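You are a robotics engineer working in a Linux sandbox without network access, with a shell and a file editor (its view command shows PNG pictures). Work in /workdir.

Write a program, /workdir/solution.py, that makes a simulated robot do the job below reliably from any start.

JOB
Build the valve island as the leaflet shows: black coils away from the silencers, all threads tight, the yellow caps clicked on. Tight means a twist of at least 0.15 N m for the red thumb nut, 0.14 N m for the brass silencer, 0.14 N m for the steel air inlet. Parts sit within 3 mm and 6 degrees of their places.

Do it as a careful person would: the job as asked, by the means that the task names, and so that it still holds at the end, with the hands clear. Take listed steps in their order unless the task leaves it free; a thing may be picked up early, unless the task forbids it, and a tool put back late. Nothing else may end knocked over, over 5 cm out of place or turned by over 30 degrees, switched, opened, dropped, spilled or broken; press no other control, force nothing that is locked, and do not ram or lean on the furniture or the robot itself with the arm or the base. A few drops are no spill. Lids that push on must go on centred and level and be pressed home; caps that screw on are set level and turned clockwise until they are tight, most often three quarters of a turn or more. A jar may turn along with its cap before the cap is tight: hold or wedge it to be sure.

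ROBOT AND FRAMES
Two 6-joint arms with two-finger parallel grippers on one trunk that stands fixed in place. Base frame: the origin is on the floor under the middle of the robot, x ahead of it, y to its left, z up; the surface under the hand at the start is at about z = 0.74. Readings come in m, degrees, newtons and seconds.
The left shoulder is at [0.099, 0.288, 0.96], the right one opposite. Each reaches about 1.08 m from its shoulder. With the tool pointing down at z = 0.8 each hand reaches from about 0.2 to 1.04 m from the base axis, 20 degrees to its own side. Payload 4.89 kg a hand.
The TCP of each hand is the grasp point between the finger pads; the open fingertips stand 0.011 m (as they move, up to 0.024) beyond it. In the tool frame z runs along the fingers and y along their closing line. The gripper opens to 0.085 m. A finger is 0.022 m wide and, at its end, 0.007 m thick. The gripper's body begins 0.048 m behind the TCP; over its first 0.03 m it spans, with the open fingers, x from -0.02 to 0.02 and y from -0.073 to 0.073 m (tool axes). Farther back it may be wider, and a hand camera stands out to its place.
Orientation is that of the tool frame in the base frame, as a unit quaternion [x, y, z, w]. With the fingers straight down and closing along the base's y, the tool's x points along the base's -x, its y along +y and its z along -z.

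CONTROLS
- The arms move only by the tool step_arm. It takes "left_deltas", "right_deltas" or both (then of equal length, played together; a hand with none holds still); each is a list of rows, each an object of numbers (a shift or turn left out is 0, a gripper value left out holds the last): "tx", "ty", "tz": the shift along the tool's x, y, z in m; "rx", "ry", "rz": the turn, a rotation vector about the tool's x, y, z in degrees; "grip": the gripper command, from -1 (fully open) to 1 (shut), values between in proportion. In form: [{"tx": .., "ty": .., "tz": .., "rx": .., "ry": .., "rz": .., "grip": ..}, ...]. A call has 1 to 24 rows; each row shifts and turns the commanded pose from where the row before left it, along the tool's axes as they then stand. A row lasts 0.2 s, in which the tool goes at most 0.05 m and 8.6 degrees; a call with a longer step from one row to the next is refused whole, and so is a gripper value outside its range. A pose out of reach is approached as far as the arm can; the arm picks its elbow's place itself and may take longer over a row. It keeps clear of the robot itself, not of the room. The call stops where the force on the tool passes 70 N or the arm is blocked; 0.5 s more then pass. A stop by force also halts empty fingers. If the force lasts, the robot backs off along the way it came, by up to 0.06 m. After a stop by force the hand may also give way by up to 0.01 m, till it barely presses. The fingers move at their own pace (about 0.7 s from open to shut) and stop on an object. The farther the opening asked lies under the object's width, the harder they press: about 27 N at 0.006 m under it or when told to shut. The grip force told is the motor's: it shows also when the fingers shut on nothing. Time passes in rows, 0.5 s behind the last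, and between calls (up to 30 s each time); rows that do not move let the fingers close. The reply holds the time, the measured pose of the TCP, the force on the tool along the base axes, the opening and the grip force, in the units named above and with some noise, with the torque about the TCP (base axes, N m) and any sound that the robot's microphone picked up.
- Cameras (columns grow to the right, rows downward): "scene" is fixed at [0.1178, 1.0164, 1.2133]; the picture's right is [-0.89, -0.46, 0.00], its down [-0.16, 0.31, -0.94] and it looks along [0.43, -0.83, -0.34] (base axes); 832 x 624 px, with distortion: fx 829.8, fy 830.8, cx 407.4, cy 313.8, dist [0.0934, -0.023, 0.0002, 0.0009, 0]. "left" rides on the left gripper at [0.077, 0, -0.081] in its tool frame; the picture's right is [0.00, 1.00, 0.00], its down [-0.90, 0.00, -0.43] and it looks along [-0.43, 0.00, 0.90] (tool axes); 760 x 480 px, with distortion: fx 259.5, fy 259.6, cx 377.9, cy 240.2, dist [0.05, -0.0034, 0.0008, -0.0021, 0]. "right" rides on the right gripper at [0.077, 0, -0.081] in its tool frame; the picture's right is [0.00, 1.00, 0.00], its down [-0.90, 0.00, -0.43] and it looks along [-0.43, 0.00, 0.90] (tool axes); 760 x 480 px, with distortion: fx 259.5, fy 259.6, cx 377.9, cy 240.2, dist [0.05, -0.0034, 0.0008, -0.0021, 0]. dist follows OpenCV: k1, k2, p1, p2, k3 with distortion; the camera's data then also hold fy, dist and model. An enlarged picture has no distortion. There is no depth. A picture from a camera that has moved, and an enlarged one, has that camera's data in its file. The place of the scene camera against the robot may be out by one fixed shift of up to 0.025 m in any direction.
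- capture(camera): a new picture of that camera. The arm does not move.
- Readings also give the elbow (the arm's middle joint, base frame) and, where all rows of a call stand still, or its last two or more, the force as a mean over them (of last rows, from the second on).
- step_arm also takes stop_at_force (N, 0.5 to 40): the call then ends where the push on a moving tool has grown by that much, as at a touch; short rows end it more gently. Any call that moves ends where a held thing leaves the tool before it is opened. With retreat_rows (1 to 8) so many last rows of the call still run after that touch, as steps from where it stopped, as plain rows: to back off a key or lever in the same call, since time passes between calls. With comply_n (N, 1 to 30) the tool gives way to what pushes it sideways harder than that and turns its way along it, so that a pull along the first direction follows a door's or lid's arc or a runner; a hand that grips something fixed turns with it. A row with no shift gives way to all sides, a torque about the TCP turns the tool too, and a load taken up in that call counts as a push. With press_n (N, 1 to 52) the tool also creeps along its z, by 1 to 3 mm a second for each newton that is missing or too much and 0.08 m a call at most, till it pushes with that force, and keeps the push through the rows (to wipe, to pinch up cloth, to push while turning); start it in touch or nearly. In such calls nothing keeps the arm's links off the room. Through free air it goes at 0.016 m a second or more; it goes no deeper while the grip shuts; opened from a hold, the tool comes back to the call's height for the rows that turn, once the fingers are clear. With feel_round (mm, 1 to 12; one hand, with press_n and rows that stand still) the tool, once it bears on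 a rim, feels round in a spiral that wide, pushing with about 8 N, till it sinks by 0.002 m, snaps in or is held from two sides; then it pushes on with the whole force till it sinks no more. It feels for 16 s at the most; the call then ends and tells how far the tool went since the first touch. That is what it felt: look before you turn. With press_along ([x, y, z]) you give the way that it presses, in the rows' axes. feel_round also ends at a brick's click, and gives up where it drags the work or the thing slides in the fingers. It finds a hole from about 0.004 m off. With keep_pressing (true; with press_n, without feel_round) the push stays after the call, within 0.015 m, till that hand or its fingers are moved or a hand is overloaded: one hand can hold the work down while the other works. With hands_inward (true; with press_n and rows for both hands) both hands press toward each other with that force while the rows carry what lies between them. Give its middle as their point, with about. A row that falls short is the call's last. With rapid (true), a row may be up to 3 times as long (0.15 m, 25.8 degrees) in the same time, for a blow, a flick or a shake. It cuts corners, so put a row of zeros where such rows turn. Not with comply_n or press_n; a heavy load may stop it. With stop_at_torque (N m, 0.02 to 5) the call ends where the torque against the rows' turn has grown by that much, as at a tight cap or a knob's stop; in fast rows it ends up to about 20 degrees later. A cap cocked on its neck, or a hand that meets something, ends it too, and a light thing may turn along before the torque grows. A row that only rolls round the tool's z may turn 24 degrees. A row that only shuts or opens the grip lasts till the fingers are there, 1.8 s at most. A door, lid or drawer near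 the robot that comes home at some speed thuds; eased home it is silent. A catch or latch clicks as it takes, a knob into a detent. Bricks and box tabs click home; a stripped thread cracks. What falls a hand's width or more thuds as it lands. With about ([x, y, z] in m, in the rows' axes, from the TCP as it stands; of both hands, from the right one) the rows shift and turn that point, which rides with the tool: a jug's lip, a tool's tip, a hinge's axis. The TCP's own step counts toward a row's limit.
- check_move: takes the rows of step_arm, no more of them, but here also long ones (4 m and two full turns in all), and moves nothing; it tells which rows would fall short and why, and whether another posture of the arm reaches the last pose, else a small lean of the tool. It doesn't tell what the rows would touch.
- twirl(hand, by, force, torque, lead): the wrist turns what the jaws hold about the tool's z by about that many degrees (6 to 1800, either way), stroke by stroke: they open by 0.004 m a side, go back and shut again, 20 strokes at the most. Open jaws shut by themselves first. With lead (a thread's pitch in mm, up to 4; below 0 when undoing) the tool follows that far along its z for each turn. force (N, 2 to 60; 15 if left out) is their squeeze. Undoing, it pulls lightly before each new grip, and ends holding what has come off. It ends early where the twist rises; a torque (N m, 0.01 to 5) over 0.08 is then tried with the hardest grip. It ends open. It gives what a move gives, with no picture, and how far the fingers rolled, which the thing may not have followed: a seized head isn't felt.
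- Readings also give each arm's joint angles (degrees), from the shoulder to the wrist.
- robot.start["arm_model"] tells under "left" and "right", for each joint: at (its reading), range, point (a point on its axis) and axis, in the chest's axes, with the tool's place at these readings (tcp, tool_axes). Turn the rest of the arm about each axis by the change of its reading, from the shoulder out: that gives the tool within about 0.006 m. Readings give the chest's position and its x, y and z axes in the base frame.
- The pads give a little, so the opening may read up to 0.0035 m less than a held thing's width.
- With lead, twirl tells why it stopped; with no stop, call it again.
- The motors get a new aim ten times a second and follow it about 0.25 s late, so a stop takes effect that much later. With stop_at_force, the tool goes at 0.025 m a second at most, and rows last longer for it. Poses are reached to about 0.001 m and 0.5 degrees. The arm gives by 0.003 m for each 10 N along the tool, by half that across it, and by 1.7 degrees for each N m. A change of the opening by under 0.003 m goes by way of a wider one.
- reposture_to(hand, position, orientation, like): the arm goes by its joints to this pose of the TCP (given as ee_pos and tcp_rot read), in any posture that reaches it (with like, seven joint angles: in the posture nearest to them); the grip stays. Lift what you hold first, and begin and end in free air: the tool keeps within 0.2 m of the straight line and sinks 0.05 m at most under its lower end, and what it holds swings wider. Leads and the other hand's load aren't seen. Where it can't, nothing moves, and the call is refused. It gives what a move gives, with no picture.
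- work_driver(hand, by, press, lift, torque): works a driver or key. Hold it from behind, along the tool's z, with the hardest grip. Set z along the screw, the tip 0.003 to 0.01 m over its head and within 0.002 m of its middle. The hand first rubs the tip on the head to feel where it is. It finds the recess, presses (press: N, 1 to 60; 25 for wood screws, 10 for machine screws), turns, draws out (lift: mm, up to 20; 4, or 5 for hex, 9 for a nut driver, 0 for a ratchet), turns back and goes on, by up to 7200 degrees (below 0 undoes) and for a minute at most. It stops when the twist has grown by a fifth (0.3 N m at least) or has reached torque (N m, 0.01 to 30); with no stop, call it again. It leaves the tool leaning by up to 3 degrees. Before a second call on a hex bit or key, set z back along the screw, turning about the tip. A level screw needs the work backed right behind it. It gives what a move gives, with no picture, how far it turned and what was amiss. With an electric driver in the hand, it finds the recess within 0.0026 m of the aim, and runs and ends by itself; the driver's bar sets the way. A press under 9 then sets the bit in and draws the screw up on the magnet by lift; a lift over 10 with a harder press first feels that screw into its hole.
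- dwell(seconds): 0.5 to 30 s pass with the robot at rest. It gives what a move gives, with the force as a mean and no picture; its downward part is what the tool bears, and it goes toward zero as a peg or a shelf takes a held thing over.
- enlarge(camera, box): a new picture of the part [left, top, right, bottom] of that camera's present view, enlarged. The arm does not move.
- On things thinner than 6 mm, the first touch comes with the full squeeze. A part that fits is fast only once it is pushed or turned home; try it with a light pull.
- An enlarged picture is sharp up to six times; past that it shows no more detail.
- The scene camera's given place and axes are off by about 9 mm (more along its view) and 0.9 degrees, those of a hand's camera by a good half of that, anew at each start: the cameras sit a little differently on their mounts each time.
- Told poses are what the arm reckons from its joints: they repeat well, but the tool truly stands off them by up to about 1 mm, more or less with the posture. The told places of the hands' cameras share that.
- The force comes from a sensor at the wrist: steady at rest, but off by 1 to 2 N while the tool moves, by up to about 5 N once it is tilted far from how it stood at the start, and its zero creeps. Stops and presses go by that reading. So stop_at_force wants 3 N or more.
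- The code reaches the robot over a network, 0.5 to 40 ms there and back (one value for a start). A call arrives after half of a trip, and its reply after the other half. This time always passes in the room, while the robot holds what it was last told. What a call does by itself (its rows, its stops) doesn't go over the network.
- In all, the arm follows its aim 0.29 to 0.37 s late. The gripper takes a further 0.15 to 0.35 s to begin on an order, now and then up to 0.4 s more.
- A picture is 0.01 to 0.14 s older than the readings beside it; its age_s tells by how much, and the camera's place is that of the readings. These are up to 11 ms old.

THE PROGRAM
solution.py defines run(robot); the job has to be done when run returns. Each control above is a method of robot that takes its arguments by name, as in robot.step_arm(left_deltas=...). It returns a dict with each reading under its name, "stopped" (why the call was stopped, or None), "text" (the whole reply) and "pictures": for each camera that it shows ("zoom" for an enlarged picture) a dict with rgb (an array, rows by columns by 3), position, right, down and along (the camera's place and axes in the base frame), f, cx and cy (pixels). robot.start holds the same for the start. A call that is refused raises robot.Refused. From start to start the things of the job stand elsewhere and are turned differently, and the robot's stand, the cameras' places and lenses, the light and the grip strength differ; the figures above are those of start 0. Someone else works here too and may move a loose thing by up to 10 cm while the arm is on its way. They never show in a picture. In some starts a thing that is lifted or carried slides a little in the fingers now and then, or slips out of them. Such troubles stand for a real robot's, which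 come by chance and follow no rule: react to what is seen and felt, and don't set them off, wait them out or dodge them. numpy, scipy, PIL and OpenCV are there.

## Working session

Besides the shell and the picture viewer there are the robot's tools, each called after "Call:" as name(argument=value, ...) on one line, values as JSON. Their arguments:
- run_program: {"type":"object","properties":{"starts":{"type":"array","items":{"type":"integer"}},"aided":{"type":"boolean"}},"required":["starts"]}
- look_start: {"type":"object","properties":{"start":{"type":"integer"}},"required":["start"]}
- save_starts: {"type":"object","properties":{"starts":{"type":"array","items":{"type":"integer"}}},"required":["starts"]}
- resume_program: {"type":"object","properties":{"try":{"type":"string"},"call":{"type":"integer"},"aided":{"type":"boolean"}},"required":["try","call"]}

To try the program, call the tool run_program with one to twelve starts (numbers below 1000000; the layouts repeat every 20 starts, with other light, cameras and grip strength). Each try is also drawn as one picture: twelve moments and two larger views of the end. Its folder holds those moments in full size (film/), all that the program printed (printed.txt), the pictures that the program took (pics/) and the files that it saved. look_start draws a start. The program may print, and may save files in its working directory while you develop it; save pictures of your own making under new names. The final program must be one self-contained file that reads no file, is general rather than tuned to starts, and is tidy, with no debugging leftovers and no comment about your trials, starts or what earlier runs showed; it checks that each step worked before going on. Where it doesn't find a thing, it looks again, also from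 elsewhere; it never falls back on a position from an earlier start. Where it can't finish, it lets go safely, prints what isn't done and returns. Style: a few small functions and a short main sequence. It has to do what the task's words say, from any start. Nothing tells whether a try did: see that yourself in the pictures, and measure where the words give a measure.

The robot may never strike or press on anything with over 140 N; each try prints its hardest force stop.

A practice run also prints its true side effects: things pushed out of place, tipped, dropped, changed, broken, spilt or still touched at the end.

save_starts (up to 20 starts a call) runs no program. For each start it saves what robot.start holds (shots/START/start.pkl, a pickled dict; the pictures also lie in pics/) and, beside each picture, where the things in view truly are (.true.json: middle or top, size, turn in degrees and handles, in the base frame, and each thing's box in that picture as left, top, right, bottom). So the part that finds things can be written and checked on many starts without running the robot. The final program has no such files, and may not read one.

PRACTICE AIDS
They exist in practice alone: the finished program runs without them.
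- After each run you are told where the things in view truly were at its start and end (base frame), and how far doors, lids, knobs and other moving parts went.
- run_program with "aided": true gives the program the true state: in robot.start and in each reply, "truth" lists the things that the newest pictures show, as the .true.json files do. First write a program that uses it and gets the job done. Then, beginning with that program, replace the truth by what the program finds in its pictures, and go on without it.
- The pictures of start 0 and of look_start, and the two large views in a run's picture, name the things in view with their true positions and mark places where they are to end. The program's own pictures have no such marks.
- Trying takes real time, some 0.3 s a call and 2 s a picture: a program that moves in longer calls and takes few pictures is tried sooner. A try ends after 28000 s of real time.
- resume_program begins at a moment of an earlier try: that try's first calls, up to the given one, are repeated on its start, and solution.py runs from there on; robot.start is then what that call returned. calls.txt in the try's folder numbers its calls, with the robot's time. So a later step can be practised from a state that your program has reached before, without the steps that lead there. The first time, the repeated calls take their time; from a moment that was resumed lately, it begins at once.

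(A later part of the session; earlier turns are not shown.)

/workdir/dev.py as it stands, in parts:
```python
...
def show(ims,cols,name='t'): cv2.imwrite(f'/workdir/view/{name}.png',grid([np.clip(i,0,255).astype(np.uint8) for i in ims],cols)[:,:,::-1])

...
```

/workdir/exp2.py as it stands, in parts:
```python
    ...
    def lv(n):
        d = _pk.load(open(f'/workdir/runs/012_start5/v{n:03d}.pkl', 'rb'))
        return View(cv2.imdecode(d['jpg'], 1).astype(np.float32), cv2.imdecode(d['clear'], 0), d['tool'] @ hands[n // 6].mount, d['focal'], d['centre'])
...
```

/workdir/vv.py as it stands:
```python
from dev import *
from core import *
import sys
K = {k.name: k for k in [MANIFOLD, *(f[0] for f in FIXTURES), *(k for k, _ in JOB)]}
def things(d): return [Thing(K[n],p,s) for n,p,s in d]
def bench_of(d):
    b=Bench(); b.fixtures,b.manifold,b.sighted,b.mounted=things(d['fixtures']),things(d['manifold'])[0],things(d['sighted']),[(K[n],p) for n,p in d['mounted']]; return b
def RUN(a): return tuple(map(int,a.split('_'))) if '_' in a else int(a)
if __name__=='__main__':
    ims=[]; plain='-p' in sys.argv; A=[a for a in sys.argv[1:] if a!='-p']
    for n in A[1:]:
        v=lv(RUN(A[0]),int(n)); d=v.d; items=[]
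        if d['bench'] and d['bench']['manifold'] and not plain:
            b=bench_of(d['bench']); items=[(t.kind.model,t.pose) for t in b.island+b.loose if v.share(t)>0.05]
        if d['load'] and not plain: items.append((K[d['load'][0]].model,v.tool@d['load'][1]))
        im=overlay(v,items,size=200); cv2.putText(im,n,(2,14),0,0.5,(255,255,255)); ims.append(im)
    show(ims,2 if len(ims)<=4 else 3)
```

View /workdir/view/t.png

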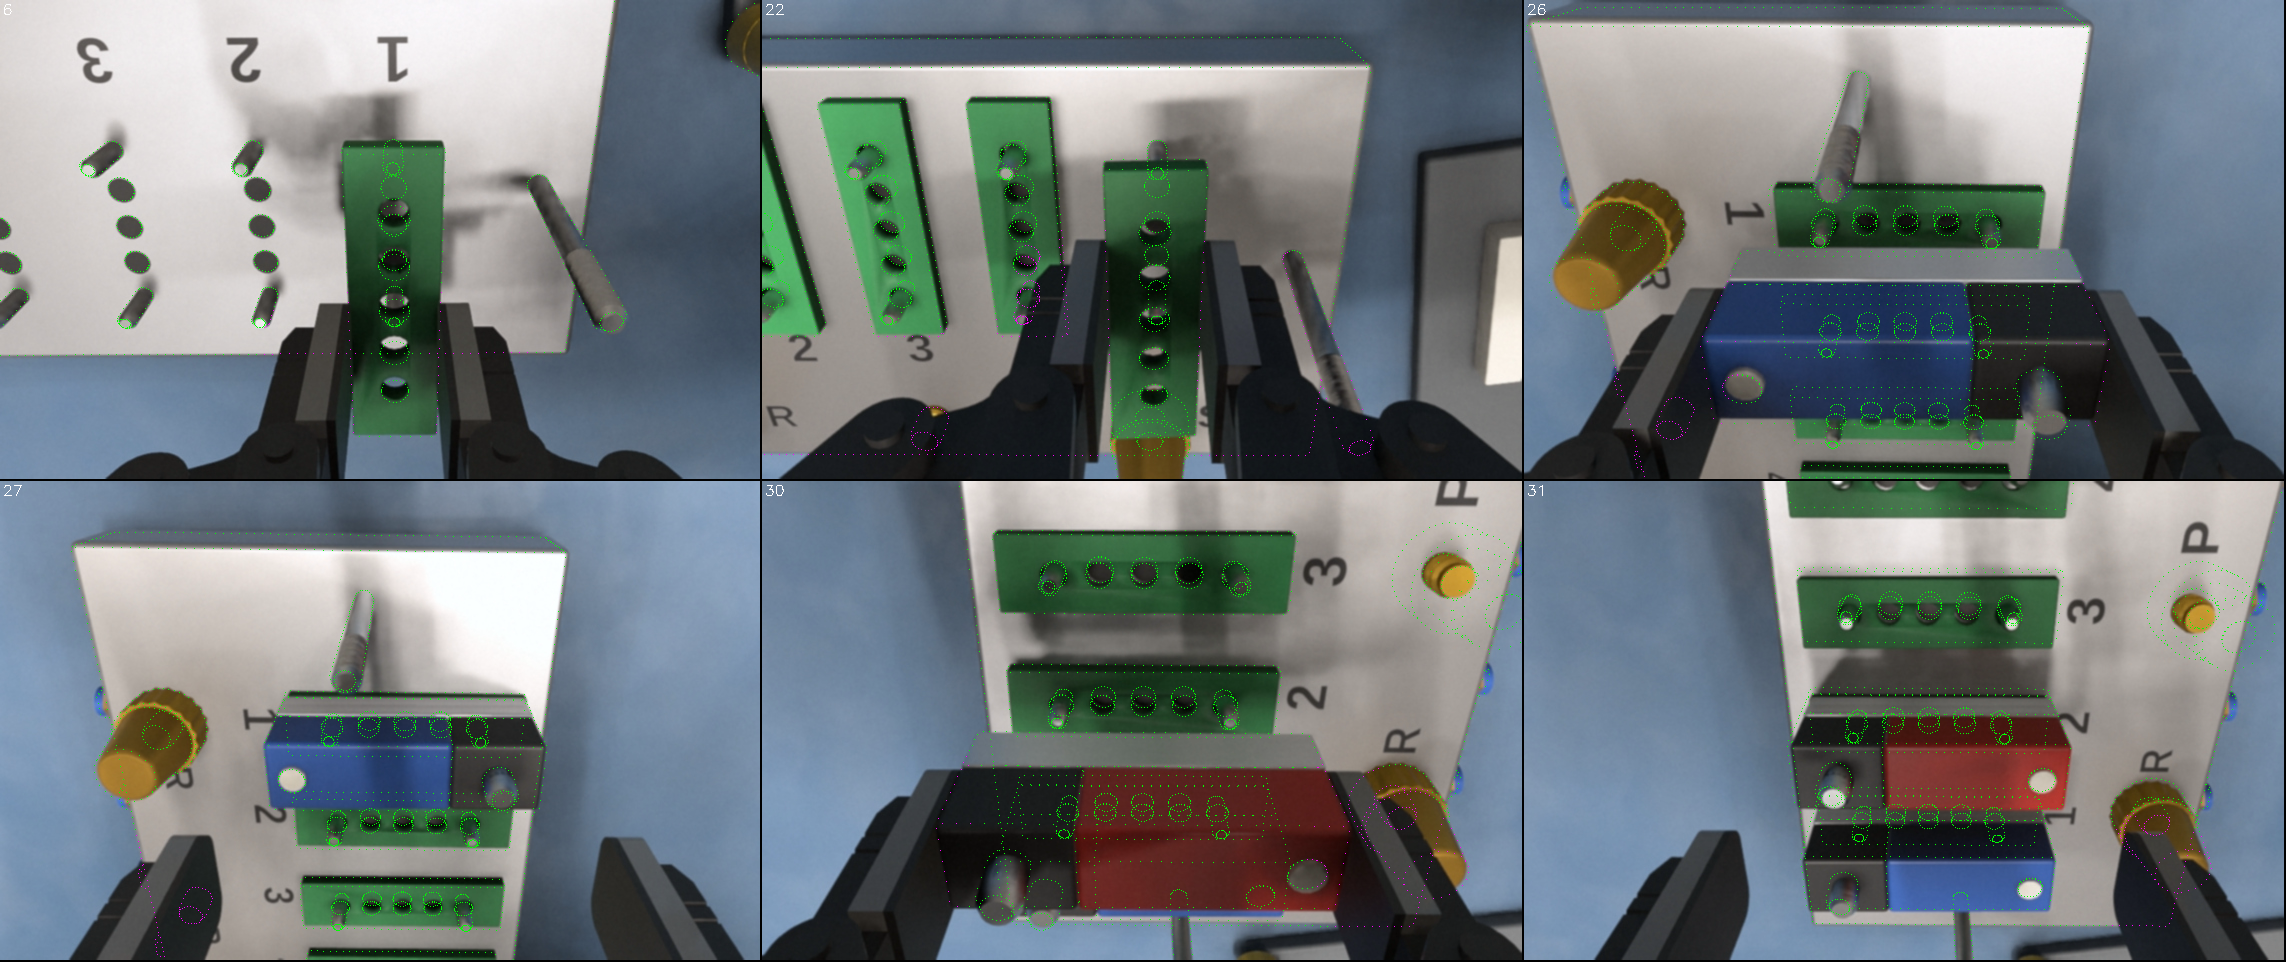

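```bash
cd /workdir; python - <<'E'
from vv import *
show([lv(15,6).rgb,lv(15,7).rgb,lv(16,2).rgb,lv(16,3).rgb],2)
E
sed -n 120,143p runs/016_start5/calls.txt; sed -n 120,141p runs/015_start5/calls.txt
```

```text
120 266.2 s step_arm
121 267.4 s step_arm
122 267.4 s enlarge
123 268.9 s step_arm
124 268.9 s enlarge
125 271.6 s step_arm
126 272.5 s step_arm
127 273.9 s step_arm
128 277.5 s step_arm
129 278.7 s step_arm
130 279.6 s step_arm
131 280.4 s step_arm
132 282.4 s step_arm
133 283.6 s step_arm
134 283.6 s enlarge
135 284.5 s step_arm
136 287.1 s step_arm
137 289.3 s twirl
138 291.4 s twirl
139 292.6 s step_arm
140 294.2 s step_arm
141 294.2 s enlarge
142 320.4 s step_arm
143 321.2 s step_arm
120 266.2 s step_arm
121 267.4 s step_arm
122 267.4 s enlarge
123 268.9 s step_arm
124 268.9 s enlarge
125 271.6 s step_arm
126 272.5 s step_arm
127 273.9 s step_arm
128 277.5 s step_arm
129 278.7 s step_arm
130 279.6 s step_arm
131 280.4 s step_arm
132 282.8 s step_arm
133 284.0 s step_arm
134 284.0 s enlarge
135 284.9 s step_arm
136 287.3 s step_arm
137 351.0 s twirl
138 372.9 s twirl
139 373.9 s step_arm
140 375.5 s step_arm
141 375.5 s enlarge
```

View /workdir/view/t.png

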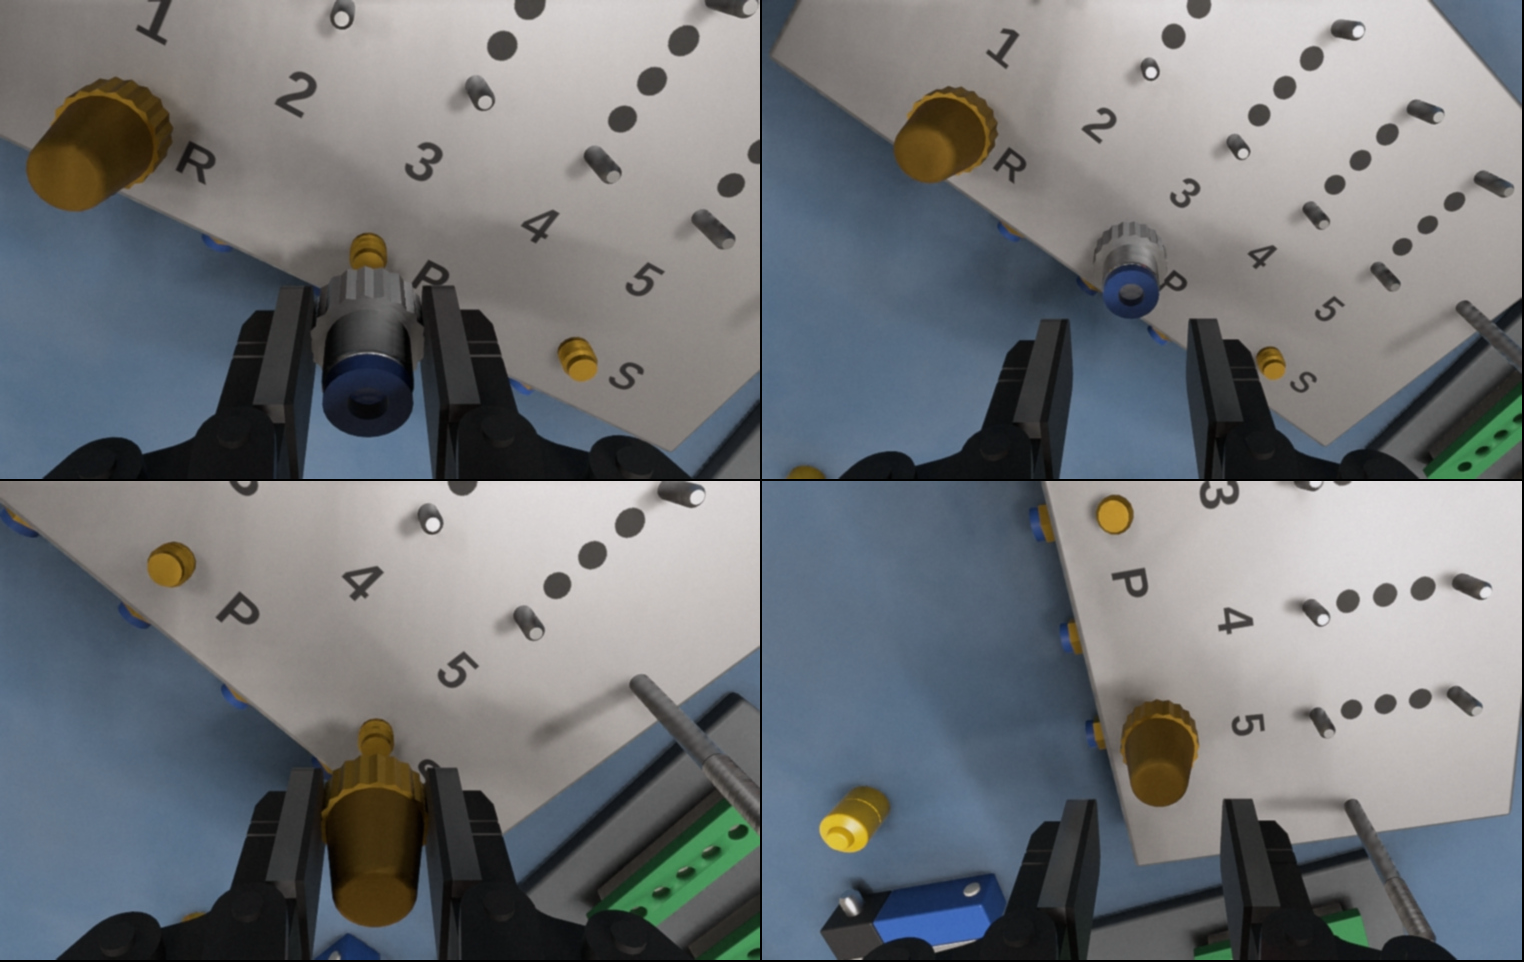

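View /workdir/runs/016_start5/film.png

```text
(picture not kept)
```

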